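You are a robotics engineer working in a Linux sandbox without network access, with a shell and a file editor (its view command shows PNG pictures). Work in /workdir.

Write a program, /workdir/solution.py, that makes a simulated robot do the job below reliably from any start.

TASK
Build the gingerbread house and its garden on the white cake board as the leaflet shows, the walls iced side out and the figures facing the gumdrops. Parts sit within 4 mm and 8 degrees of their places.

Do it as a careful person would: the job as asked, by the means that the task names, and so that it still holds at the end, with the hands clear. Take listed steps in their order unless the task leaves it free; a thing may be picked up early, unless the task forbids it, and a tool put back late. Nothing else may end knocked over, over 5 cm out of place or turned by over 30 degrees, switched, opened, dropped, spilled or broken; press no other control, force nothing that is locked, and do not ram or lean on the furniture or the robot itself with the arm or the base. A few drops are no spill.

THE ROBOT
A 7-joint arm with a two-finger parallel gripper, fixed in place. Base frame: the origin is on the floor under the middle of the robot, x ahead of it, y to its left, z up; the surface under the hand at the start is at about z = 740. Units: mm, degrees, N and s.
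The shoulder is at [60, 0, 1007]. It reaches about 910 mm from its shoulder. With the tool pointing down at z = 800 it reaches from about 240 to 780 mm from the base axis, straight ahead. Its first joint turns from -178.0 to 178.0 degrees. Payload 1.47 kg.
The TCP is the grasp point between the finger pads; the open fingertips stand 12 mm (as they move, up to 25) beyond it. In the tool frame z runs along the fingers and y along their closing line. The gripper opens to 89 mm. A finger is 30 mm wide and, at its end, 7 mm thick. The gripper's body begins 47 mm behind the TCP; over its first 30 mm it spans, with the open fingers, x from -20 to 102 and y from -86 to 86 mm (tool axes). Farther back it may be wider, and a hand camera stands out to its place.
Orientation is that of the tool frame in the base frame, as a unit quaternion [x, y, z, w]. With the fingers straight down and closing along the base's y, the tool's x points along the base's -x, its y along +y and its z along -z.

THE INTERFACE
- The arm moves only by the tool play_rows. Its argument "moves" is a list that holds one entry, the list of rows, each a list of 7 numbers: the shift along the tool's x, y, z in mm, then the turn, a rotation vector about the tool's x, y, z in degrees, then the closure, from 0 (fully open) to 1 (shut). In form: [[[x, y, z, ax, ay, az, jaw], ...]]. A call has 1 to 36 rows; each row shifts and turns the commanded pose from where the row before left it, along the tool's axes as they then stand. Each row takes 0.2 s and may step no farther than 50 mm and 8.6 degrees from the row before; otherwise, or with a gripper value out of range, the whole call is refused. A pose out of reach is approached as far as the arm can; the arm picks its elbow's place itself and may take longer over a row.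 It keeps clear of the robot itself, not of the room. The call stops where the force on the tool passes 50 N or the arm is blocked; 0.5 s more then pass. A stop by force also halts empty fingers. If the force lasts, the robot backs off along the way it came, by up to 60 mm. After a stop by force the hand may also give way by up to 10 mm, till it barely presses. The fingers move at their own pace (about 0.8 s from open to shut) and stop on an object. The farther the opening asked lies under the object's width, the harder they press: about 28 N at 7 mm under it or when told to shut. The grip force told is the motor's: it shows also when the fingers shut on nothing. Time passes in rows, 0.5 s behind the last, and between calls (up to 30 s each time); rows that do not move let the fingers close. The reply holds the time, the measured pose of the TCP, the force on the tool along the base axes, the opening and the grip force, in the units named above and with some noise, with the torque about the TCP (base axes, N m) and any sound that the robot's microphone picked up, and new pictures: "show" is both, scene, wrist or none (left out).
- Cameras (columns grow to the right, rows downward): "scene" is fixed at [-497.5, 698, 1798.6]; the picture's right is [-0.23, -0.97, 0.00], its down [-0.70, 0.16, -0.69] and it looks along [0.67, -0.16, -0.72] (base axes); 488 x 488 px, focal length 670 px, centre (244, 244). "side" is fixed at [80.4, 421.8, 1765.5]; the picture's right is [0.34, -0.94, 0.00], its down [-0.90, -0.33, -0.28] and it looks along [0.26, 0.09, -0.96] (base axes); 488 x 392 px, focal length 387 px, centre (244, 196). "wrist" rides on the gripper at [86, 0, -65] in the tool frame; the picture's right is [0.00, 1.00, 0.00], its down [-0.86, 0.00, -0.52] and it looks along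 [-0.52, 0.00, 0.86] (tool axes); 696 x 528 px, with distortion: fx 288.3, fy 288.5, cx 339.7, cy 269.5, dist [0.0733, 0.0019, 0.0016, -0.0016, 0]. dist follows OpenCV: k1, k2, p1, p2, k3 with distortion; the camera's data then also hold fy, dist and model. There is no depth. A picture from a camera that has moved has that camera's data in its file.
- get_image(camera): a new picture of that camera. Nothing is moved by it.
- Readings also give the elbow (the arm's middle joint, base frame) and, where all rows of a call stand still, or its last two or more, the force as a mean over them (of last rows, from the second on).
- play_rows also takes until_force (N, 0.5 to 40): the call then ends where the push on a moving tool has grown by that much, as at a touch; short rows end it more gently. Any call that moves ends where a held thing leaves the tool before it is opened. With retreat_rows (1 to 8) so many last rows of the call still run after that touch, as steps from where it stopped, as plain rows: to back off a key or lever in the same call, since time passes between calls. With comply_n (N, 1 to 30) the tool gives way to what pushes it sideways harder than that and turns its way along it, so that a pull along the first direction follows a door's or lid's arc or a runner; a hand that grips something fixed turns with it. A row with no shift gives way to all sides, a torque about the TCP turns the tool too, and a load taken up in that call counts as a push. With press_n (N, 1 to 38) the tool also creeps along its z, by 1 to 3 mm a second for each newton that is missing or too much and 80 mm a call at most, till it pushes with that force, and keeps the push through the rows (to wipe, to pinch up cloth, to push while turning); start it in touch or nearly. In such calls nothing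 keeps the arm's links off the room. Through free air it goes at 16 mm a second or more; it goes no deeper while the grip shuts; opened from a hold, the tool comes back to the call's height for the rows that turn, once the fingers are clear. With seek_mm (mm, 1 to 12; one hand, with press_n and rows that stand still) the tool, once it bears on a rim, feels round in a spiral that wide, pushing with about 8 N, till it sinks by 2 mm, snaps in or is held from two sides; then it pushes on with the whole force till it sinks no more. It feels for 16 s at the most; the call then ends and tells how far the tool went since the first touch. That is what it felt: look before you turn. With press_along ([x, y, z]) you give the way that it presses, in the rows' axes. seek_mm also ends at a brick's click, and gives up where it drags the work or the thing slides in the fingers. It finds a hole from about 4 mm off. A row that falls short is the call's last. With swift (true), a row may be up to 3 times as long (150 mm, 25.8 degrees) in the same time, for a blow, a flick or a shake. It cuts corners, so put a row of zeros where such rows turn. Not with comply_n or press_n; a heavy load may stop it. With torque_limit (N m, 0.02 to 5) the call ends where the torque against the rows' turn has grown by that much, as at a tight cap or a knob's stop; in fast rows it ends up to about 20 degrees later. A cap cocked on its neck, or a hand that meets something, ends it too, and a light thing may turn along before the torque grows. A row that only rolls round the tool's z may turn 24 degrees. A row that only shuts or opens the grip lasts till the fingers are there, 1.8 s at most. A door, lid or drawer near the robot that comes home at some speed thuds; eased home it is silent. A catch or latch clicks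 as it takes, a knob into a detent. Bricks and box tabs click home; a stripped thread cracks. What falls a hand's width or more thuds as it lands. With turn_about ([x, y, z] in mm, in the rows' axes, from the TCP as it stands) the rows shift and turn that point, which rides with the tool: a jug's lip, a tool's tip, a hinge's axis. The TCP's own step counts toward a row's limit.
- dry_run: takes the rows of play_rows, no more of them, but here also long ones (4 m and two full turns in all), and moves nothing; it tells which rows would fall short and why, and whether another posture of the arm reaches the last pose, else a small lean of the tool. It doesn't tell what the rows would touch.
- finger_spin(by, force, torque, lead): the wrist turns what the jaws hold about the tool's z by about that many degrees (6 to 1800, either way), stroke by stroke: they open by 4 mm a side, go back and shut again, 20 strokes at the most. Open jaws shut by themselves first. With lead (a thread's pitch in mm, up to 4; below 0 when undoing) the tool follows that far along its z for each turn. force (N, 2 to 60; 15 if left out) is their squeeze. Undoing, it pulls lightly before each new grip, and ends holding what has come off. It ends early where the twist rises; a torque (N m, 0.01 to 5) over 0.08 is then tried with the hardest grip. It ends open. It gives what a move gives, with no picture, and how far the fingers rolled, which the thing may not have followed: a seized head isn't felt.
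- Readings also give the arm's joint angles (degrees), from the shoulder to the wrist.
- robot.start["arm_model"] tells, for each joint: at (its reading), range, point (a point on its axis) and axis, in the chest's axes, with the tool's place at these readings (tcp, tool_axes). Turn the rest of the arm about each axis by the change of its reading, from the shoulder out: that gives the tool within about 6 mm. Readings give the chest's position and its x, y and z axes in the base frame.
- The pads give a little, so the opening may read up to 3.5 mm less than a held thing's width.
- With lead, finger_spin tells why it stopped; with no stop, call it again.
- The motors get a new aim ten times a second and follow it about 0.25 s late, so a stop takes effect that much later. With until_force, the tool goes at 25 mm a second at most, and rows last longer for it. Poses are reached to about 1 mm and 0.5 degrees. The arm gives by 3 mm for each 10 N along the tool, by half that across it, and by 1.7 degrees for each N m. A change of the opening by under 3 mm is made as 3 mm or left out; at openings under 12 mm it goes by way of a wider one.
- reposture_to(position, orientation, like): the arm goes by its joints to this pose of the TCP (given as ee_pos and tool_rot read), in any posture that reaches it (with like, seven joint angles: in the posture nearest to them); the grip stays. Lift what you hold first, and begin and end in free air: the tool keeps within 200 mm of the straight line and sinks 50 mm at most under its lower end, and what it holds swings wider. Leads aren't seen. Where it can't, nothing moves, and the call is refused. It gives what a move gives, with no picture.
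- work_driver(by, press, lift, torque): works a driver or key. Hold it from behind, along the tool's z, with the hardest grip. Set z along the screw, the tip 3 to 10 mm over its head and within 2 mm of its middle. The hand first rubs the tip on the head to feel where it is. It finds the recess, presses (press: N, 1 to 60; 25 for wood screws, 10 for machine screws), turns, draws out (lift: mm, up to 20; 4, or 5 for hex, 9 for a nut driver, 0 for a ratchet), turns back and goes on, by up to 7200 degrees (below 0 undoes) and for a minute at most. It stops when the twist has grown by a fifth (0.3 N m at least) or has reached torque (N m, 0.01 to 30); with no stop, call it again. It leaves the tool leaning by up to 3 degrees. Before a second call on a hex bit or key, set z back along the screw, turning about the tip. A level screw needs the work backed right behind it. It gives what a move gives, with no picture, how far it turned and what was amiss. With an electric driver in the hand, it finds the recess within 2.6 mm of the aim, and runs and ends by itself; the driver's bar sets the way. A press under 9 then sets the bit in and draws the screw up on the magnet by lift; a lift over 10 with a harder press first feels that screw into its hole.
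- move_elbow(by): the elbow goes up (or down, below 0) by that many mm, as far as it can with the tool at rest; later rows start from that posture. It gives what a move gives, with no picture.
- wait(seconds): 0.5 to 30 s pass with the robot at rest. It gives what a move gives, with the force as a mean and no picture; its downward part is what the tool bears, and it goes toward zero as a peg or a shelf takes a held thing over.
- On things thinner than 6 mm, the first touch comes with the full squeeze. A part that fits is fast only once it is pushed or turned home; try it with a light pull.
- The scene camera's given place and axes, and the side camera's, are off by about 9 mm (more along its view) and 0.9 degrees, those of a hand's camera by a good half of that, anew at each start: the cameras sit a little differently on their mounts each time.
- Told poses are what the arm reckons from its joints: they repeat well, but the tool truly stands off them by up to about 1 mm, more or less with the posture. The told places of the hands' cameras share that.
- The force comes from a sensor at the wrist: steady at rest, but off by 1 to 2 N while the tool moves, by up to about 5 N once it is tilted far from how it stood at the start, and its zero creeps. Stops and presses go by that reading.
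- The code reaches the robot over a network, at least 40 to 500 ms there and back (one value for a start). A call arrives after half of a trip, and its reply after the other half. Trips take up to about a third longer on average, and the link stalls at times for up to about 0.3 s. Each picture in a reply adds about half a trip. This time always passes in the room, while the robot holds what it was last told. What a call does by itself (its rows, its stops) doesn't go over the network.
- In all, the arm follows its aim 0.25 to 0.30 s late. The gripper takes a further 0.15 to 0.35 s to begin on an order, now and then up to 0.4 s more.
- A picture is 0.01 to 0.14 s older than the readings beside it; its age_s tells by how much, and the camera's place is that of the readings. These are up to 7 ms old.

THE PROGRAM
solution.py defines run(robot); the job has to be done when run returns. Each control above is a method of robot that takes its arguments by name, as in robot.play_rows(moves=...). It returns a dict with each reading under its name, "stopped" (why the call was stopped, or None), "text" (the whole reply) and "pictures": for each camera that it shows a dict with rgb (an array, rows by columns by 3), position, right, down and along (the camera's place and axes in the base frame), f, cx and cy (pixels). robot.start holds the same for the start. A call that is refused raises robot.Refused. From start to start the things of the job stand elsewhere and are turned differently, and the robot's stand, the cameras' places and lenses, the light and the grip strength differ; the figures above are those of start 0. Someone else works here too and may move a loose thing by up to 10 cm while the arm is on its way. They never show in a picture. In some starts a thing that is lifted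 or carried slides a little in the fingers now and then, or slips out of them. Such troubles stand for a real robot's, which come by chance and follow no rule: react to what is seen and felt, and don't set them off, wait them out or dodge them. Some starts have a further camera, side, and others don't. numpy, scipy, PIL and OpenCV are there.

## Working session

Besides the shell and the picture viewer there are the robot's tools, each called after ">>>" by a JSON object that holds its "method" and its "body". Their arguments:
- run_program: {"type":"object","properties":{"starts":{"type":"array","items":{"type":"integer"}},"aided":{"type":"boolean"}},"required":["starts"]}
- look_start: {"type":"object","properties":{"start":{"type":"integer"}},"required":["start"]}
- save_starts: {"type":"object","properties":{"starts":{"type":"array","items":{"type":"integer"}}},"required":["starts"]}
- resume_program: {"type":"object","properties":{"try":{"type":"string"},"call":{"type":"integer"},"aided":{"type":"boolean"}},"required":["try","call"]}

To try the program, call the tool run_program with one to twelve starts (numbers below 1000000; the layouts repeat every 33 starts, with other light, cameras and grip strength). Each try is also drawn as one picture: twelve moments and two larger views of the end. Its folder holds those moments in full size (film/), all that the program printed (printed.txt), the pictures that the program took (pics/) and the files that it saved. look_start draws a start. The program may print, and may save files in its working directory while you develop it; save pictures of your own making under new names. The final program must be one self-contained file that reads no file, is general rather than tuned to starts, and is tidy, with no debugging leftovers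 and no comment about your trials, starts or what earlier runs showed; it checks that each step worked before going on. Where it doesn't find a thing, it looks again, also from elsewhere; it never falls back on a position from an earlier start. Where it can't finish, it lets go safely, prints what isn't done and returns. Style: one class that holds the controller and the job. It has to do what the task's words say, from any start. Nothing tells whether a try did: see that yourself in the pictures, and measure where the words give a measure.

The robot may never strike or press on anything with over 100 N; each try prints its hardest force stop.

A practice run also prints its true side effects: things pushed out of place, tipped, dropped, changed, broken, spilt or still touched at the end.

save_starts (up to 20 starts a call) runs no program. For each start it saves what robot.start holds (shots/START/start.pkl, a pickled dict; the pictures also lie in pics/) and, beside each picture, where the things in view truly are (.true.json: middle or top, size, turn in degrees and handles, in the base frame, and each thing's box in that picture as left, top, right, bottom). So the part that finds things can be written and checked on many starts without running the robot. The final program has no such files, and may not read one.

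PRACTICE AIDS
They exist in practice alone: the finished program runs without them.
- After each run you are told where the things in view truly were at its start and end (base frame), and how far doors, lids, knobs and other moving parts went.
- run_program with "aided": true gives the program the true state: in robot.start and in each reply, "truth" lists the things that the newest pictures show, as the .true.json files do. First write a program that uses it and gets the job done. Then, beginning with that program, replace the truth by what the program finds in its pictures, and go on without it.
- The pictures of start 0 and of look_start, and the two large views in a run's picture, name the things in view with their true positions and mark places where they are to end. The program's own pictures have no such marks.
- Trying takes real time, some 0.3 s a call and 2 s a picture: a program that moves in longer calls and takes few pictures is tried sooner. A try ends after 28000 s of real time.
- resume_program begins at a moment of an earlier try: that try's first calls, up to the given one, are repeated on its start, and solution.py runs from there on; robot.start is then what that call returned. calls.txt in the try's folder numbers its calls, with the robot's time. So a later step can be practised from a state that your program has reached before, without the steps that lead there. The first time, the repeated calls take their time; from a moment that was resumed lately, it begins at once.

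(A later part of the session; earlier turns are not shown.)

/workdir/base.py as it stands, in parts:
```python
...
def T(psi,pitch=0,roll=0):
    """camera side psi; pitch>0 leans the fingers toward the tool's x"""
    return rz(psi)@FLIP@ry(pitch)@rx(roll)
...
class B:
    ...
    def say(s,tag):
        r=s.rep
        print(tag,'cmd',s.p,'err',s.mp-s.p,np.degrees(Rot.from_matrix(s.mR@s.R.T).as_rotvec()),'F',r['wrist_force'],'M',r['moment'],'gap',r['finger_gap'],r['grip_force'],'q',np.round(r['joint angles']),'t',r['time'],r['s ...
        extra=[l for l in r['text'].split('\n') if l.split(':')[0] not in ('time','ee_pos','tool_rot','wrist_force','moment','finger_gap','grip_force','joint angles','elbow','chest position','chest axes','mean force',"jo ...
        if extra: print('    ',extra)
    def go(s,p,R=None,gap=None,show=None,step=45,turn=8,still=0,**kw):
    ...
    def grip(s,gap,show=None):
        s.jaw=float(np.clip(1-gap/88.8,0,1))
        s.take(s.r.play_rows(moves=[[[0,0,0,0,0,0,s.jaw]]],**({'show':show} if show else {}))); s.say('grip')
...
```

>>> {"method": "run_program", "body": {"starts": [6]}}

```text
start 6: the program ran to its end; ended at 425 s after 285 calls; force stops 0; side effects: gh side1 is still touched; picture: runs/012_start6/film.png
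truly, at the start (base frame, mm): slotted cake board middle [460.0, 30.0, 748.0], turned -90.0 degrees; back gable middle [545.0, 362.0, 804.0], turned -90.0 degrees; door gable middle [475.0, 362.0, 804.0], turned -90.0 degrees; gingerbread wall middle [405.0, 384.0, 779.0], turned -90.0 degrees; gingerbread wall middle [405.0, 256.0, 779.0], turned -90.0 degrees; gingerbread tree middle [545.0, 228.0, 786.0], turned -90.0 degrees; gingerbread tree middle [475.0, 228.0, 786.0], turned -90.0 degrees; gingerbread man middle [340.0, 270.0, 779.0], turned -90.0 degrees; gingerbread snowman middle [340.0, 370.0, 780.0], turned -90.0 degrees; roof slab middle [532.0, -220.0, 767.0], turned -90.0 degrees; roof slab middle [442.0, -220.0, 767.0], turned -90.0 degrees; long candy stick middle [369.0, -220.0, 768.0], turned 0.0 degrees; short candy stick middle [545.0, -355.0, 775.0], turned 90.0 degrees; short candy stick middle [497.0, -355.0, 775.0], turned 90.0 degrees; short candy stick middle [449.0, -355.0, 775.0], turned 90.0 degrees; short candy stick middle [401.0, -355.0, 775.0], turned 90.0 degrees
truly, at the end (base frame, mm): slotted cake board middle [460.0, 30.0, 748.0], turned -90.0 degrees; back gable middle [546.0, 364.0, 804.0], turned -90.0 degrees; door gable middle [477.0, 364.0, 804.0], turned -90.0 degrees; gingerbread wall middle [406.0, 387.0, 779.0], turned -90.0 degrees; gingerbread wall middle [418.0, 261.0, 789.0], turned -90.0 degrees; gingerbread tree middle [547.0, 232.0, 786.0], turned -89.0 degrees; gingerbread tree middle [477.0, 232.0, 786.0], turned -89.0 degrees; gingerbread man middle [342.0, 274.0, 779.0], turned -91.0 degrees; gingerbread snowman middle [335.0, 374.0, 780.0], turned -90.0 degrees; roof slab middle [532.0, -220.0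, 767.0], turned -90.0 degrees; roof slab middle [442.0, -220.0, 767.0], turned -90.0 degrees; long candy stick middle [369.0, -220.0, 768.0], turned 0.0 degrees; short candy stick middle [545.0, -355.0, 775.0], turned 90.0 degrees; short candy stick middle [497.0, -355.0, 775.0], turned 90.0 degrees; short candy stick middle [449.0, -355.0, 775.0], turned 90.0 degrees; short candy stick middle [401.0, -355.0, 775.0], turned 90.0 degrees
yaw4 18.9@7.2>18.6 | 21.6@7.2>20.4 | 22.5@7.2>20.9 | 21.0@7.2>21.0 | 22.2@7.2>21.3 | 8.5@7.2>8.5 | 20.2@7.2>20.3 | 9.7@7.2>9.5 | 19.7@7.2>19.5 | 22.3@7.2>21.5
roll5 19.8@7.2>19.2 | 20.3@7.2>20.0 | 20.2@7.2>20.5 | 21.2@7.2>20.5 | 21.6@7.2>21.0 | 22.5@7.2>21.6 | 21.2@7.2>21.1 | 21.9@7.2>21.5 | 9.3@7.2>9.2 | 18.8@7.2>17.8
off2 22.6@6.9>22.2 | 22.9@6.9>22.6 | 23.3@6.9>23.0 | 22.7@6.9>22.6 | 22.4@6.9>23.0 | 22.2@6.9>22.5 | 22.5@6.9>22.9 | 22.6@6.9>22.3 | 22.3@6.9>22.7 | 22.7@6.9>22.9
ramp12 22.3 | 21.6 | 22.6 | 22.4 | 21.0 | 22.2 | 22.8 | 22.6
ramp30 22.6 | 22.2 | 20.7 | 22.0 | 21.6 | 22.2 | 21.7 | 23.3
5.9 22.1 | 22.2 | 21.6 | 21.5 | 21.4 | 22.2 | 22.4 | 21.5 | 21.3 | 22.0 | 21.2 | 21.5 | 21.5 | 21.3
5.8 21.9 | 21.3 | 21.7 | 21.6 | 21.6 | 21.2 | 20.8 | 21.6 | 21.4 | 21.4 | 21.3 | 21.4 | 21.7 | 21.5
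5.7 21.4 | 21.4 | 22.1 | 21.1 | 20.4 | 22.3 | 21.5 | 21.5 | 21.4 | 21.7 | 21.4 | 21.6 | 21.7 | 21.3
hold 1.1
weight [0.3, -0.37, 0.13]
push [417.3 256.  826.5] [0.2, -0.3, 0.2] [0.04, 0.01, 0.0] 1.5
push [417.3 255.9 825.8] [0.5, -0.2, 1.2] [0.08, 0.03, 0.01] 1.6
push [417.2 256.  824.9] [0.5, -0.2, 0.7] [0.07, 0.05, 0.0] 4.6
push [417.5 256.  824.8] [0.5, -0.8, 3.3] [0.06, 0.04, 0.0] 4.3
push [417.8 256.3 823.9] [0.1, -0.7, 4.0] [0.07, 0.05, 0.0] 4.2
push [417.4 256.3 823.6] [0.5, 0.3, 3.9] [0.09, 0.03, 0.0] 4.6
push [417.2 256.  822.4] [0.6, 0.3, 3.6] [0.09, 0.03, 0.0] 4.3
push [418.1 255.8 821.7] [0.4, -0.4, 3.6] [0.05, 0.03, 0.0] 4.3
push [417.6 255.9 820.3] [0.5, 0.4, 3.7] [0.09, 0.02, -0.01] 4.8
```

```bash
cd /workdir
cat base.py > solution.py; cat >> solution.py <<'E'
def run(robot):
    b=B(robot); say=b.say; b.say=lambda t:None
    R=T(-90)
    b.go([450,200,1000],R,gap=24)
    def settle(p,tol=.25):
        for k in range(6):
            e=p-b.mp
            if np.hypot(*e[:2])<tol and abs(e[2])<.6: break
            b.p=b.p-e*.7; b.go(p,still=1)
        return k
    def soft(w,ask,need):
        for k in range(5):
            b.grip(ask)
            if b.rep['grip_force']>need: break
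            b.grip(w+12)
        print('grip',k,b.rep['grip_force'])
    def trial(src,dst,z,w,ask,offs,R=R):
        src=np.array([*src,z]); b.go(src+[0,0,70],R,gap=w+14); b.go(src,step=15,still=1); settle(src); soft(w,ask,2.2); e0=b.mp-src
        b.go(src+[0,0,15],step=5); b.go([*src[:2],990]); b.go([*dst,990]); P=np.array([*dst,z])+e0
        b.go(P+[0,0,14]); slip=0
        for dx,dy in offs:
            h=P+[dx,dy,12-slip]; b.go(h,still=1); n=settle(h); m=b.mp-P
            b.go(h-[0,0,7],step=.8,until_force=1.0); m2=b.mp-P
            ok=not b.rep['stopped']
            print((dx,dy),n,'hover',m,'end',m2,'IN' if ok else 'rim',b.rep['wrist_force'],b.rep['grip_force'])
            if not ok:
                slip=10-m2[2]
                if dx==offs[-1][0] or True: last=b.rep['stopped']
            b.go(b.p+[0,0,(8 if ok else 2)],step=3)
        b.go(P+[0,0,12-slip],still=1); settle(P+[0,0,12-slip]); b.go(P+[0,0,-1-slip],step=1,until_force=1.2); say('final'); b.grip(w+14); b.go(b.p+[0,0,30],step=10);b.go([*dst,990],show='wrist')
    O=[(0,0),(.4,0),(-.4,0),(0,.4),(0,-.4),(.8,0),(-.8,0),(0,.8),(0,-.8),(1.2,0),(-1.2,0),(0,1.2),(0,-1.2)]
    trial((475,362),(450,30),857.,7,6.02,O)
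    b.go([475,228,990])
    trial((475,228),(485,133),820.,7,6.02,O,T(90))
    b.go([450,-200,990],T(-90))
    trial((497,-355),(548,-80),808.,12,9.5,O)
E
```

```text
(no output)
```

>>> {"method": "run_program", "body": {"starts": [6]}}

```text
start 6: the program ran to its end; ended at 427 s after 356 calls; force stops 0; side effects: none; picture: runs/013_start6/film.png
truly, at the start (base frame, mm): slotted cake board middle [460.0, 30.0, 748.0], turned -90.0 degrees; back gable middle [545.0, 362.0, 804.0], turned -90.0 degrees; door gable middle [475.0, 362.0, 804.0], turned -90.0 degrees; gingerbread wall middle [405.0, 384.0, 779.0], turned -90.0 degrees; gingerbread wall middle [405.0, 256.0, 779.0], turned -90.0 degrees; gingerbread tree middle [545.0, 228.0, 786.0], turned -90.0 degrees; gingerbread tree middle [475.0, 228.0, 786.0], turned -90.0 degrees; gingerbread man middle [340.0, 270.0, 779.0], turned -90.0 degrees; gingerbread snowman middle [340.0, 370.0, 780.0], turned -90.0 degrees; roof slab middle [532.0, -220.0, 767.0], turned -90.0 degrees; roof slab middle [442.0, -220.0, 767.0], turned -90.0 degrees; long candy stick middle [369.0, -220.0, 768.0], turned 0.0 degrees; short candy stick middle [545.0, -355.0, 775.0], turned 90.0 degrees; short candy stick middle [497.0, -355.0, 775.0], turned 90.0 degrees; short candy stick middle [449.0, -355.0, 775.0], turned 90.0 degrees; short candy stick middle [401.0, -355.0, 775.0], turned 90.0 degrees
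truly, at the end (base frame, mm): slotted cake board middle [460.0, 30.0, 748.0], turned -90.0 degrees; back gable middle [545.0, 362.0, 804.0], turned -90.0 degrees; door gable middle [450.0, 31.0, 804.0], turned -90.0 degrees; gingerbread wall middle [405.0, 384.0, 779.0], turned -90.0 degrees; gingerbread wall middle [405.0, 256.0, 779.0], turned -90.0 degrees; gingerbread tree middle [545.0, 228.0, 786.0], turned -90.0 degrees; gingerbread tree middle [485.0, 133.0, 786.0], turned -90.0 degrees; gingerbread man middle [340.0, 270.0, 779.0], turned -90.0 degrees; gingerbread snowman middle [340.0, 370.0, 780.0], turned -90.0 degrees; roof slab middle [532.0, -220.0, 767.0], turned -90.0 degrees; roof slab middle [442.0, -220.0, 767.0], turned -90.0 degrees; long candy stick middle [369.0, -220.0, 768.0], turned 0.0 degrees; short candy stick middle [545.0, -355.0, 775.0], turned 90.0 degrees; short candy stick middle [548.0, -80.0, 776.0], turned 90.0 degrees; short candy stick middle [449.0, -355.0, 775.0], turned 90.0 degrees; short candy stick middle [401.0, -355.0, 775.0], turned 90.0 degrees
0.1 12.9] end [-0.8  0.1  4.8] IN [0.5, -0.7, 0.6] 2.8
(0, 0.8) 4 hover [ 0.1  1.  12.1] end [0.1 0.6 9.5] rim [0.4, -0.9, 0.6] 2.4
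(0, -0.8) 0 hover [-0.1 -1.  11.2] end [ 0.1 -0.8  9.1] rim [0.6, -0.7, 0.4] 2.6
(1.2, 0) 0 hover [ 1.  0. 11.] end [ 0.9 -0.1  9.5] rim [0.5, -0.7, 0.3] 3.6
(-1.2, 0) 5 hover [-1.2  0.4 11.1] end [-1.  -0.4  4.1] IN [0.4, -0.4, 0.5] 2.8
(0, 1.2) 2 hover [-0.1  1.4 11.1] end [-0.1  1.3 10.1] rim [0.4, -0.5, 0.7] 2.8
(0, -1.2) 5 hover [-0.1 -1.4 11.8] end [ 0.  -1.5  9.6] rim [0.5, -0.3, 0.6] 2.8
final cmd [484.9 133.1 819.8] err [0. 0. 0.] [0. 0. 0.] F [0.1, -0.1, 0.6] M [0.03, 0.02, 0.0] gap 6.9 2.5 q [-18.  11.  36. 133. -10.  39. -65.] t 285.6 stopped in row 13: the force on the tool changed by as much as was asked; the commanded pose now lies on the row's line, as far along as the tool got
     ["stopped in row 13: the force on the tool changed by as much as was asked; the commanded pose now lies on the row's line, as far along as the tool got"]
grip 0 10.6
(0, 0) 1 hover [ 0.2  0.1 12.4] end [0.6 0.3 5.4] IN [0.3, -0.5, 0.5] 10.3
(0.4, 0) 5 hover [ 0.5 -0.  12.2] end [0.7 0.2 9.8] rim [0.5, -0.6, 0.3] 10.1
(-0.4, 0) 5 hover [-0.1  0.1 11.7] end [-0.7  0.3  6.5] rim [0.6, -0.3, 0.4] 9.8
(0, 0.4) 5 hover [0.3 0.4 8.4] end [ 0.1 -0.   1.7] IN [0.4, -0.4, 0.3] 9.9
(0, -0.4) 5 hover [-0.3 -0.2  8.4] end [ 0.1 -0.1  1.6] IN [0.5, -0.4, 0.4] 10.1
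(0.8, 0) 2 hover [ 0.7 -0.1  8.9] end [ 0.6 -0.8  1.3] IN [0.7, -0.4, 0.5] 9.6
(-0.8, 0) 5 hover [-0.4 -0.4  8.2] end [-0.5 -0.   1. ] rim [0.5, -0.4, 0.7] 9.6
(0, 0.8) 1 hover [-0.1  0.6  3.1] end [-0.3  0.6  1. ] rim [0.6, -0.7, 0.9] 9.6
(0, -0.8) 2 hover [-0.2 -0.7  3. ] end [-0.1 -0.9  1. ] rim [0.5, 0.4, 0.9] 9.6
(1.2, 0) 2 hover [ 1.4 -0.   3.4] end [1.1 0.2 1.1] rim [-0.1, -0.2, 0.3] 9.8
(-1.2, 0) 1 hover [-1.1  0.2  3. ] end [-1.2  0.6  2.4] rim [2.0, -0.3, -0.1] 9.9
(0, 1.2) 5 hover [-0.1  0.3  4.5] end [0.1 0.4 1.3] rim [0.4, -0.4, 0.8] 10.4
(0, -1.2) 5 hover [ 0.1 -1.1  3.1] end [ 0.3 -1.4  1.1] rim [0.1, -0.4, 0.9] 10.5
final cmd [547.3 -79.4 809.1] err [0. 0. 0.] [0. 0. 0.] F [0.4, -0.3, 0.4] M [0.05, 0.04, 0.0] gap 12.0 10.2 q [-37.  20.  28. 122. -14.  40.  91.] t 422.9 stopped in row 4: the force on the tool changed by as much as was asked; the commanded pose now lies on the row's line, as far along as the tool got
     ["stopped in row 4: the force on the tool changed by as much as was asked; the commanded pose now lies on the row's line, as far along as the tool got"]
```

```bash
cd /workdir; cat runs/013_start6/printed.txt | sed 's/ q \[[^]]*\]//' | cut -c1-300
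```

```text
grip 1 2.5
(0, 0) 5 hover [ 0.5  0.  12.6] end [-0.1  0.3  5. ] IN [-0.1, 0.1, -0.2] 1.7
(0.4, 0) 5 hover [ 0.9  0.3 11.4] end [0.9 0.1 4.9] IN [-0.2, 0.1, -0.2] 2.2
(-0.4, 0) 4 hover [-0.5 -0.1 12.5] end [-0.5  0.1  5. ] IN [-0.1, -0.1, -0.1] 2.7
(0, 0.4) 5 hover [ 0.4  0.1 12.1] end [0.4 0.4 4.6] IN [0.1, -0.2, 0.0] 2.7
(0, -0.4) 5 hover [ 0.   0.3 12.3] end [-0.2  0.   4.9] IN [0.4, -0.2, -0.2] 2.3
(0.8, 0) 5 hover [ 1.5 -0.6 11.3] end [ 1.4 -0.4 10.2] rim [0.1, -0.2, -0.1] 2.7
(-0.8, 0) 1 hover [-0.9  0.2 12.2] end [-0.9 -0.2  5.3] IN [0.1, -0.1, -0.3] 2.3
(0, 0.8) 5 hover [ 0.7  1.4 12.6] end [0.5 1.3 9.6] rim [0.1, -0.7, 0.3] 2.4
(0, -0.8) 2 hover [-0.2 -0.7 11.5] end [ 0.1 -0.5  9.3] rim [0.0, 0.4, 0.5] 2.2
(1.2, 0) 5 hover [ 1.4  0.2 11.1] end [ 1.7  0.1 10.2] rim [0.1, -0.2, 0.7] 2.2
(-1.2, 0) 5 hover [-1.7  0.4 12.2] end [-0.8 -0.3  5.4] IN [0.1, -0.2, 0.1] 2.6
(0, 1.2) 0 hover [-0.2  1.1 12.7] end [0.2 0.9 9. ] rim [0.0, -0.5, 0.3] 2.6
(0, -1.2) 5 hover [ 0.  -0.8 11.7] end [ 0.2 -0.7  9.2] rim [0.2, 0.2, 0.5] 2.5
final cmd [450.6  30.8 866.5] err [0. 0. 0.] [0. 0. 0.] F [0.0, -0.2, 0.1] M [0.04, 0.01, 0.0] gap 7.2 2.6 t 145.5 stopped in row 3: the force on the tool changed by as much as was asked; the commanded pose now lies on the row's line, as far along as the tool got
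     ["stopped in row 3: the force on the tool changed by as much as was asked; the commanded pose now lies on the row's line, as far along as the tool got"]
grip 0 2.5
(0, 0) 5 hover [ 0.1  0.4 12.1] end [0.  0.3 4.9] IN [0.6, -0.1, 0.4] 2.7
(0.4, 0) 5 hover [ 0.4 -0.5 12.2] end [0.3 0.1 5.3] IN [0.4, -0.2, 0.5] 2.7
(-0.4, 0) 0 hover [-0.2  0.  12.4] end [-0.2  0.1  4.8] IN [0.5, -0.1, 0.4] 2.5
(0, 0.4) 5 hover [ 0.5  0.3 12.5] end [0.  0.7 5.3] IN [0.4, -0.2, 0.5] 2.2
(0, -0.4) 5 hover [ 0.2 -0.4 11.9] end [ 0.8 -0.4  4.6] IN [0.4, -0.3, 0.4] 3.2
(0.8, 0) 5 hover [ 0.5 -0.4 12. ] end [ 0.9 -0.3  5. ] IN [0.2, -0.3, 0.6] 2.7
(-0.8, 0) 5 hover [-0.2  0.1 12.9] end [-0.8  0.1  4.8] IN [0.5, -0.7, 0.6] 2.8
(0, 0.8) 4 hover [ 0.1  1.  12.1] end [0.1 0.6 9.5] rim [0.4, -0.9, 0.6] 2.4
(0, -0.8) 0 hover [-0.1 -1.  11.2] end [ 0.1 -0.8  9.1] rim [0.6, -0.7, 0.4] 2.6
(1.2, 0) 0 hover [ 1.  0. 11.] end [ 0.9 -0.1  9.5] rim [0.5, -0.7, 0.3] 3.6
(-1.2, 0) 5 hover [-1.2  0.4 11.1] end [-1.  -0.4  4.1] IN [0.4, -0.4, 0.5] 2.8
(0, 1.2) 2 hover [-0.1  1.4 11.1] end [-0.1  1.3 10.1] rim [0.4, -0.5, 0.7] 2.8
(0, -1.2) 5 hover [-0.1 -1.4 11.8] end [ 0.  -1.5  9.6] rim [0.5, -0.3, 0.6] 2.8
final cmd [484.9 133.1 819.8] err [0. 0. 0.] [0. 0. 0.] F [0.1, -0.1, 0.6] M [0.03, 0.02, 0.0] gap 6.9 2.5 t 285.6 stopped in row 13: the force on the tool changed by as much as was asked; the commanded pose now lies on the row's line, as far along as the tool got
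     ["stopped in row 13: the force on the tool changed by as much as was asked; the commanded pose now lies on the row's line, as far along as the tool got"]
grip 0 10.6
(0, 0) 1 hover [ 0.2  0.1 12.4] end [0.6 0.3 5.4] IN [0.3, -0.5, 0.5] 10.3
(0.4, 0) 5 hover [ 0.5 -0.  12.2] end [0.7 0.2 9.8] rim [0.5, -0.6, 0.3] 10.1
(-0.4, 0) 5 hover [-0.1  0.1 11.7] end [-0.7  0.3  6.5] rim [0.6, -0.3, 0.4] 9.8
(0, 0.4) 5 hover [0.3 0.4 8.4] end [ 0.1 -0.   1.7] IN [0.4, -0.4, 0.3] 9.9
(0, -0.4) 5 hover [-0.3 -0.2  8.4] end [ 0.1 -0.1  1.6] IN [0.5, -0.4, 0.4] 10.1
(0.8, 0) 2 hover [ 0.7 -0.1  8.9] end [ 0.6 -0.8  1.3] IN [0.7, -0.4, 0.5] 9.6
(-0.8, 0) 5 hover [-0.4 -0.4  8.2] end [-0.5 -0.   1. ] rim [0.5, -0.4, 0.7] 9.6
(0, 0.8) 1 hover [-0.1  0.6  3.1] end [-0.3  0.6  1. ] rim [0.6, -0.7, 0.9] 9.6
(0, -0.8) 2 hover [-0.2 -0.7  3. ] end [-0.1 -0.9  1. ] rim [0.5, 0.4, 0.9] 9.6
(1.2, 0) 2 hover [ 1.4 -0.   3.4] end [1.1 0.2 1.1] rim [-0.1, -0.2, 0.3] 9.8
(-1.2, 0) 1 hover [-1.1  0.2  3. ] end [-1.2  0.6  2.4] rim [2.0, -0.3, -0.1] 9.9
(0, 1.2) 5 hover [-0.1  0.3  4.5] end [0.1 0.4 1.3] rim [0.4, -0.4, 0.8] 10.4
(0, -1.2) 5 hover [ 0.1 -1.1  3.1] end [ 0.3 -1.4  1.1] rim [0.1, -0.4, 0.9] 10.5
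final cmd [547.3 -79.4 809.1] err [0. 0. 0.] [0. 0. 0.] F [0.4, -0.3, 0.4] M [0.05, 0.04, 0.0] gap 12.0 10.2 t 422.9 stopped in row 4: the force on the tool changed by as much as was asked; the commanded pose now lies on the row's line, as far along as the tool got
     ["stopped in row 4: the force on the tool changed by as much as was asked; the commanded pose now lies on the row's line, as far along as the tool got"]
```

```bash
cd /workdir; ls; cat base.py; cat dev.py; cat fit.py; cat t5.py
```

```text
base.py
dev.py
fit.py
he6.npy
inspect2.py
inspect_starts.py
pics
runs
shots
solution.py
start0
t1.py
t2.py
t3.py
t4.py
t5.py
t6.py
t7.py
v
import numpy as np, cv2, pickle
from scipy.spatial.transform import Rotation as Rot
np.set_printoptions(suppress=True,precision=2,linewidth=200)
FLIP=np.diag([1.,-1,-1])
def rz(a): return Rot.from_euler('z',a,degrees=True).as_matrix()
def ry(a): return Rot.from_euler('y',a,degrees=True).as_matrix()
def rx(a): return Rot.from_euler('x',a,degrees=True).as_matrix()
def T(psi,pitch=0,roll=0):
    """camera side psi; pitch>0 leans the fingers toward the tool's x"""
    return rz(psi)@FLIP@ry(pitch)@rx(roll)
def split(R):
    z=R[:,2]; ax=np.cross([0,0,-1.],z); s=np.linalg.norm(ax)
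    sw=ax/s*np.arctan2(s,-z[2]) if s>1e-9 else np.zeros(3)
    x=Rot.from_rotvec(-sw).apply(R[:,0]); return sw,np.degrees(np.arctan2(x[1],x[0]))
def azim(p,R):
    w=p-247*R[:,2]; return np.degrees(np.arctan2(w[1],w[0]-60))
def near(a,b): return b+(a-b+180)%360-180
class B:
    def __init__(s,robot):
        s.r=robot; s.jaw=0.; s.take(robot.start); s.sync(); s.log=[]
    def take(s,rep):
        s.rep=rep; s.mp=np.array(rep['ee_pos'],float); s.mR=Rot.from_quat(rep['tool_rot']).as_matrix(); return rep
    def sync(s): s.p,s.R=s.mp.copy(),s.mR.copy()
    def rows(s,q,Q,step=45,turn=8):
        q=np.array(q,float)
        s0,a0=split(s.R); s1,a1=split(Q)
        a0=near(a0,azim(s.p,s.R)-s.rep['joint angles'][6]); a1=near(a1,azim(q,Q))
        n=int(max(1,np.ceil(np.linalg.norm(q-s.p)/step),np.ceil(np.hypot(a1-a0,np.degrees(np.linalg.norm(s1-s0)))*1.05/turn)))
        p,R=s.p,s.R; out=[]
        for i in range(1,n+1):
            t=i/n; p2=s.p+(q-s.p)*t; R2=Rot.from_rotvec(s0+(s1-s0)*t).as_matrix()@rz(a0+(a1-a0)*t)@FLIP
            out.append([*map(float,R.T@(p2-p)),*map(float,np.degrees(Rot.from_matrix(R.T@R2).as_rotvec())),s.jaw]); p,R=p2,R2
        return out
    def say(s,tag):
        r=s.rep
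        print(tag,'cmd',s.p,'err',s.mp-s.p,np.degrees(Rot.from_matrix(s.mR@s.R.T).as_rotvec()),'F',r['wrist_force'],'M',r['moment'],'gap',r['finger_gap'],r['grip_force'],'q',np.round(r['joint angles']),'t',r['time'],r['stopped'] or '')
        extra=[l for l in r['text'].split('\n') if l.split(':')[0] not in ('time','ee_pos','tool_rot','wrist_force','moment','finger_gap','grip_force','joint angles','elbow','chest position','chest axes','mean force',"joints allow a turn about the tool's z of")]
        if extra: print('    ',extra)
    def go(s,p,R=None,gap=None,show=None,step=45,turn=8,still=0,**kw):
        if gap is not None: s.jaw=float(np.clip(1-gap/88.8,0,1))
        R=s.R if R is None else R
        rows=s.rows(p,R,step,turn)+[[0,0,0,0,0,0,s.jaw]]*still
        while rows:
            a=dict(kw)
            if show and len(rows)<=36: a['show']=show
            s.take(s.r.play_rows(moves=[rows[:36]],**a)); rows=rows[36:]
            if s.rep['stopped']: break
        s.p,s.R=np.array(p,float),R
        s.say('go')
        if s.rep['stopped'] or 'press_n' in kw or 'out of reach' in s.rep['text']: s.sync()
        if 'out of reach' in s.rep['text']: raise RuntimeError('reach')
        return s.rep
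    def raw(s,steps,**kw):
        s.take(s.r.play_rows(moves=[[[*map(float,s.R.T@np.array(d[:3])),*map(float,s.R.T@np.array(d[3:] if len(d)>3 else [0,0,0])),s.jaw] for d in steps]],**kw)); s.say('raw'); s.sync()
    def grip(s,gap,show=None):
        s.jaw=float(np.clip(1-gap/88.8,0,1))
        s.take(s.r.play_rows(moves=[[[0,0,0,0,0,0,s.jaw]]],**({'show':show} if show else {}))); s.say('grip')
    def look(s,campos,R,tag=''):
        p=np.array(campos)-R@np.array([86,0,-65.])
        r=s.go(p,R,still=3,show='wrist'); s.keep(tag); return r
    def aim(s,target,psi,tilt,dist,tag=''):
        R=T(psi,31-tilt); al=R@np.array([-0.52,0,0.855]); return s.look(np.array(target)-al*dist,R,tag)
    def keep(s,tag):
        s.log.append((tag,s.rep)); pickle.dump(s.log,open('log.pkl','wb'))
import pickle,json,glob,numpy as np,cv2
from scipy.spatial.transform import Rotation as Rot
np.set_printoptions(suppress=True,precision=2,linewidth=200)
class Cam:
    def __init__(s,p):
        s.p=np.array(p['position'],float); R=np.array([p['right'],p['down'],p['along']],float)
        u,_,vt=np.linalg.svd(R); s.R=u@vt
        s.K=np.array([[p['f'],0,p['cx']],[0,p.get('fy',p['f']),p['cy']],[0,0,1.]]); s.d=np.array(p.get('dist',[0]*5),float)
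        s.rgb=p.get('rgb')
    def proj(s,X):
        X=np.asarray(X,float); sh=X.shape[:-1]
        c=(X.reshape(-1,3)-s.p)@s.R.T
        z=np.maximum(c[:,2],1e-3);x=c[:,0]/z;y=c[:,1]/z;r=x*x+y*y
        k1,k2,p1,p2,k3=s.d; g=1+r*(k1+r*(k2+r*k3))
        u=x*g+2*p1*x*y+p2*(r+2*x*x); v=y*g+p1*(r+2*y*y)+2*p2*x*y
        return np.stack([u*s.K[0,0]+s.K[0,2],v*s.K[1,1]+s.K[1,2]],-1).reshape(sh+(2,))
    def ray(s,uv):
        n=cv2.undistortPoints(np.asarray(uv,float).reshape(-1,1,2),s.K,s.d).reshape(-1,2)
        d=np.c_[n,np.ones(len(n))]@s.R
        return d/np.linalg.norm(d,axis=1,keepdims=True)
    def at(s,uv,z):
        d=s.ray(uv); return s.p+d*((z-s.p[2])/d[:,2])[:,None]
    def warp(s,o,ex,ey,w,h,res,interp=cv2.INTER_CUBIC):
        a,b=np.meshgrid(np.arange(int(w/res))*res,np.arange(int(h/res))*res)
        uv=s.proj(np.array(o)+a[...,None]*np.array(ex)+b[...,None]*np.array(ey)).astype(np.float32)
        return cv2.remap(s.rgb,uv[...,0],uv[...,1],interp)
def load(png):
    p=json.load(open(png.replace('.png','.json'))); p['rgb']=cv2.imread(png)[...,::-1].copy(); return Cam(p)
def save(n,rgb): cv2.imwrite(n,np.ascontiguousarray(rgb[...,::-1]))
def tri(cams,uvs):
    A=np.zeros((3,3));b=np.zeros(3)
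    for c,uv in zip(cams,uvs):
        d=c.ray([uv])[0];M=np.eye(3)-np.outer(d,d);A+=M;b+=M@c.p
    return np.linalg.solve(A,b)
def truth(i):
    T={}
    for f in glob.glob(f'shots/{i}/pics/*.true.json'):
        for t in json.load(open(f))['things']: T[(t['name'],tuple(t['centre']))]=t
    return list(T.values())
from dev import *
from scipy.optimize import least_squares
from scipy.ndimage import map_coordinates
def poly(pts,step=3.,closed=True,inset=1.):
    pts=np.asarray(pts,float); P=[];T=[]
    for a,b in zip(pts,np.roll(pts,-1,0)) if closed else zip(pts[:-1],pts[1:]):
        L=np.linalg.norm(b-a); n=max(1,int((L-2*inset)/step)); t=inset+(np.arange(n)+.5)/n*(L-2*inset)
        P.append(a+np.outer(t/L,b-a)); T.append(np.tile((b-a)/L,(n,1)))
    return np.vstack(P),np.vstack(T)
def rect(x,y,w,h,z): return [(x-w/2,y-h/2,z),(x+w/2,y-h/2,z),(x+w/2,y+h/2,z),(x-w/2,y+h/2,z)]
def circ(x,y,r,z,n=16):
    a=np.arange(n)/n*2*np.pi
    return np.c_[x+r*np.cos(a),y+r*np.sin(a),np.full(n,z)],np.c_[-np.sin(a),np.cos(a),0*a]
def find(img,uv,nrm,reach,sign):
    s=np.arange(-reach-1,reach+1.01,.5); tg=nrm[:,::-1]*[1,-1]
    v=0
    for o in (-1,0,1):
        q=uv[:,None]+s[None,:,None]*nrm[:,None]+o*tg[:,None]
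        v=v+cv2.remap(img,q[...,0].astype('f4'),q[...,1].astype('f4'),cv2.INTER_LINEAR)/3
    g=(v[:,2:]-v[:,:-2]); g=g*sign[:,None] if sign is not None else abs(g); s=s[1:-1]
    k=np.argmax(g[:,1:-1]*np.exp(-.5*(s[1:-1]/reach)**2),1)+1; i=np.arange(len(k))
    a,b,c=g[i,k-1],g[i,k],g[i,k+1]
    return s[k]+.5*np.clip(.5*(a-c)/np.minimum(a-2*b+c,-1e-6),-1,1),b
def fixed(c,e):
    import copy; d=copy.copy(c); d.p=c.p+c.R.T@e[:3]; d.R=Rot.from_rotvec(np.radians(e[3:6])).as_matrix()@c.R; return d
def grid(im,x0,y1,res,step=10):
    im=np.ascontiguousarray(255*(im/255.)**.75).astype('u1'); ov=im.copy()
    for g in range(int(np.ceil(x0/step))*step,int(x0+im.shape[1]*res),step):
        x=int(round((g-x0)/res)); cv2.line(ov,(x,0),(x,im.shape[0]),(0,255,255)); cv2.putText(im,str(g),(x-8,10),0,0.35,(255,255,0))
    for g in range(int(np.floor(y1/step))*step,int(y1-im.shape[0]*res),-step):
        y=int(round((y1-g)/res)); cv2.line(ov,(0,y),(im.shape[1],y),(0,255,255)); cv2.putText(im,str(g),(0,y+3),0,0.35,(255,255,0))
    return cv2.addWeighted(im,.8,ov,.2,0)
from fit import *
log=pickle.load(open('runs/007_start6/log.pkl','rb'))
cams=[Cam(r['pictures']['wrist']) for t,r in log if t=='b']
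names='gx gy0 gy1 ix iy0 iy1 tx ty tw th fx fy fw fh hx hy hr kx ky dp dy dr'.split()
g0=np.array([55.5,-14,94,47.5,-6,86,103,25,27,8,92,-50,27,8,36,-52,6.5,110,90,50,-90,10.2])
def model(g):
    gx,gy0,gy1,ix,iy0,iy1,tx,ty,tw,th,fx,fy,fw,fh,hx,hy,hr,kx,ky,dp,dy,dr=g
    def pl(r,n):
        r=np.array(r,float);P=[];T=[]
        for a,b,m in zip(r,np.roll(r,-1,0),n*2):
            t=(np.arange(m)+1)/(m+1);P.append(a+np.outer(t,b-a));T.append(np.tile((b-a)/np.linalg.norm(b-a),(m,1)))
        return np.vstack(P),np.vstack(T)
    L=[(*pl(rect(0,0,260,220,0),[40,40]),1),(*pl(rect(0,(gy0+gy1)/2,2*gx,gy1-gy0,0),[25,25]),-1),(*pl(rect(0,(iy0+iy1)/2,2*ix,iy1-iy0,0),[25,25]),1)]
    for s in (-1,1):
        L+=[(*pl(rect(s*tx,ty,tw,th,0),[8,3]),-1),(*pl(rect(s*fx,fy,fw,fh,0),[8,3]),-1),(*circ(s*hx,hy,hr,0),-1),(*circ(s*kx,ky,hr,0),-1)]
    for k in range(-2,3): L.append((*circ(k*dp,dy,dr,0),-1))
    return np.vstack([l[0] for l in L]),np.vstack([l[1]*l[2] for l in L])
def world(P,b,vec=False):
    R=Rot.from_euler('z',b[3],degrees=True).as_matrix(); return P@R.T+(0 if vec else b[:3])
x=np.r_[np.zeros(6),460,30,756,-90,g0,np.zeros(6*len(cams))]; ng=len(g0)
def cam(x,i): return fixed(fixed(cams[i],x[:6]),x[10+ng+6*i:16+ng+6*i])
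for reach in (14,9,6,4,3,2,2):
    P,T=model(x[10:10+ng]); obs=[]
    for i in range(len(cams)):
        c=cam(x,i); W=world(P,x[6:10]); uv=c.proj(W); d=c.proj(W+.3*world(T,x[6:10],1))-uv; d/=np.linalg.norm(d,axis=1)[:,None]; n=d[:,::-1]*[1,-1]
        img=cv2.GaussianBlur(c.rgb.astype('f4').mean(2),(0,0),.6)
        off,st=find(img,uv,n,reach,np.ones(len(P)))
        dark=cv2.dilate((cv2.erode((img<60).astype('u1'),np.ones((1,1)))*0),np.ones((9,9)))
        m=np.zeros(img.shape,'u1'); cv2.fillPoly(m,[np.array([(0,528),(0,480),(130,440),(205,320),(232,318),(256,380),(200,500),(500,500),(438,380),(452,318),(485,320),(560,440),(696,480),(696,528)])],1)
        ok=(st>4)&(uv[:,0]>8)&(uv[:,0]<688)&(uv[:,1]>8)&(uv[:,1]<520); ui=uv.astype(int); ok&=m[ui[:,1].clip(0,527),ui[:,0].clip(0,695)]==0
        obs.append((ok,(uv+n*off[:,None])[ok],n[ok]))
    def res(x):
        W=world(model(x[10:10+ng])[0],x[6:10])
        r=[((cam(x,i).proj(W[ok])-t)*n).sum(1) for i,(ok,t,n) in enumerate(obs)]
        r=np.concatenate(r); s=max(.3,reach/6); r=r/np.sqrt(1+abs(r)/s*.5+(r/s)**2*.2)
        return np.r_[r,(x[10:10+ng]-g0)*(3 if reach>6 else .02),(x[10+ng:].reshape(-1,6)/[.5,.5,.5,.1,.1,.1]).ravel()*(3 if reach>6 else .5)]
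    o=least_squares(res,x,max_nfev=6); x=o.x; print(reach,np.median(abs(o.fun)),x[:10])
print(dict(zip(names,x[10:10+ng].round(2).tolist()))); print(x[10+ng:].reshape(-1,6))
np.save('he6.npy',x[:6])
```

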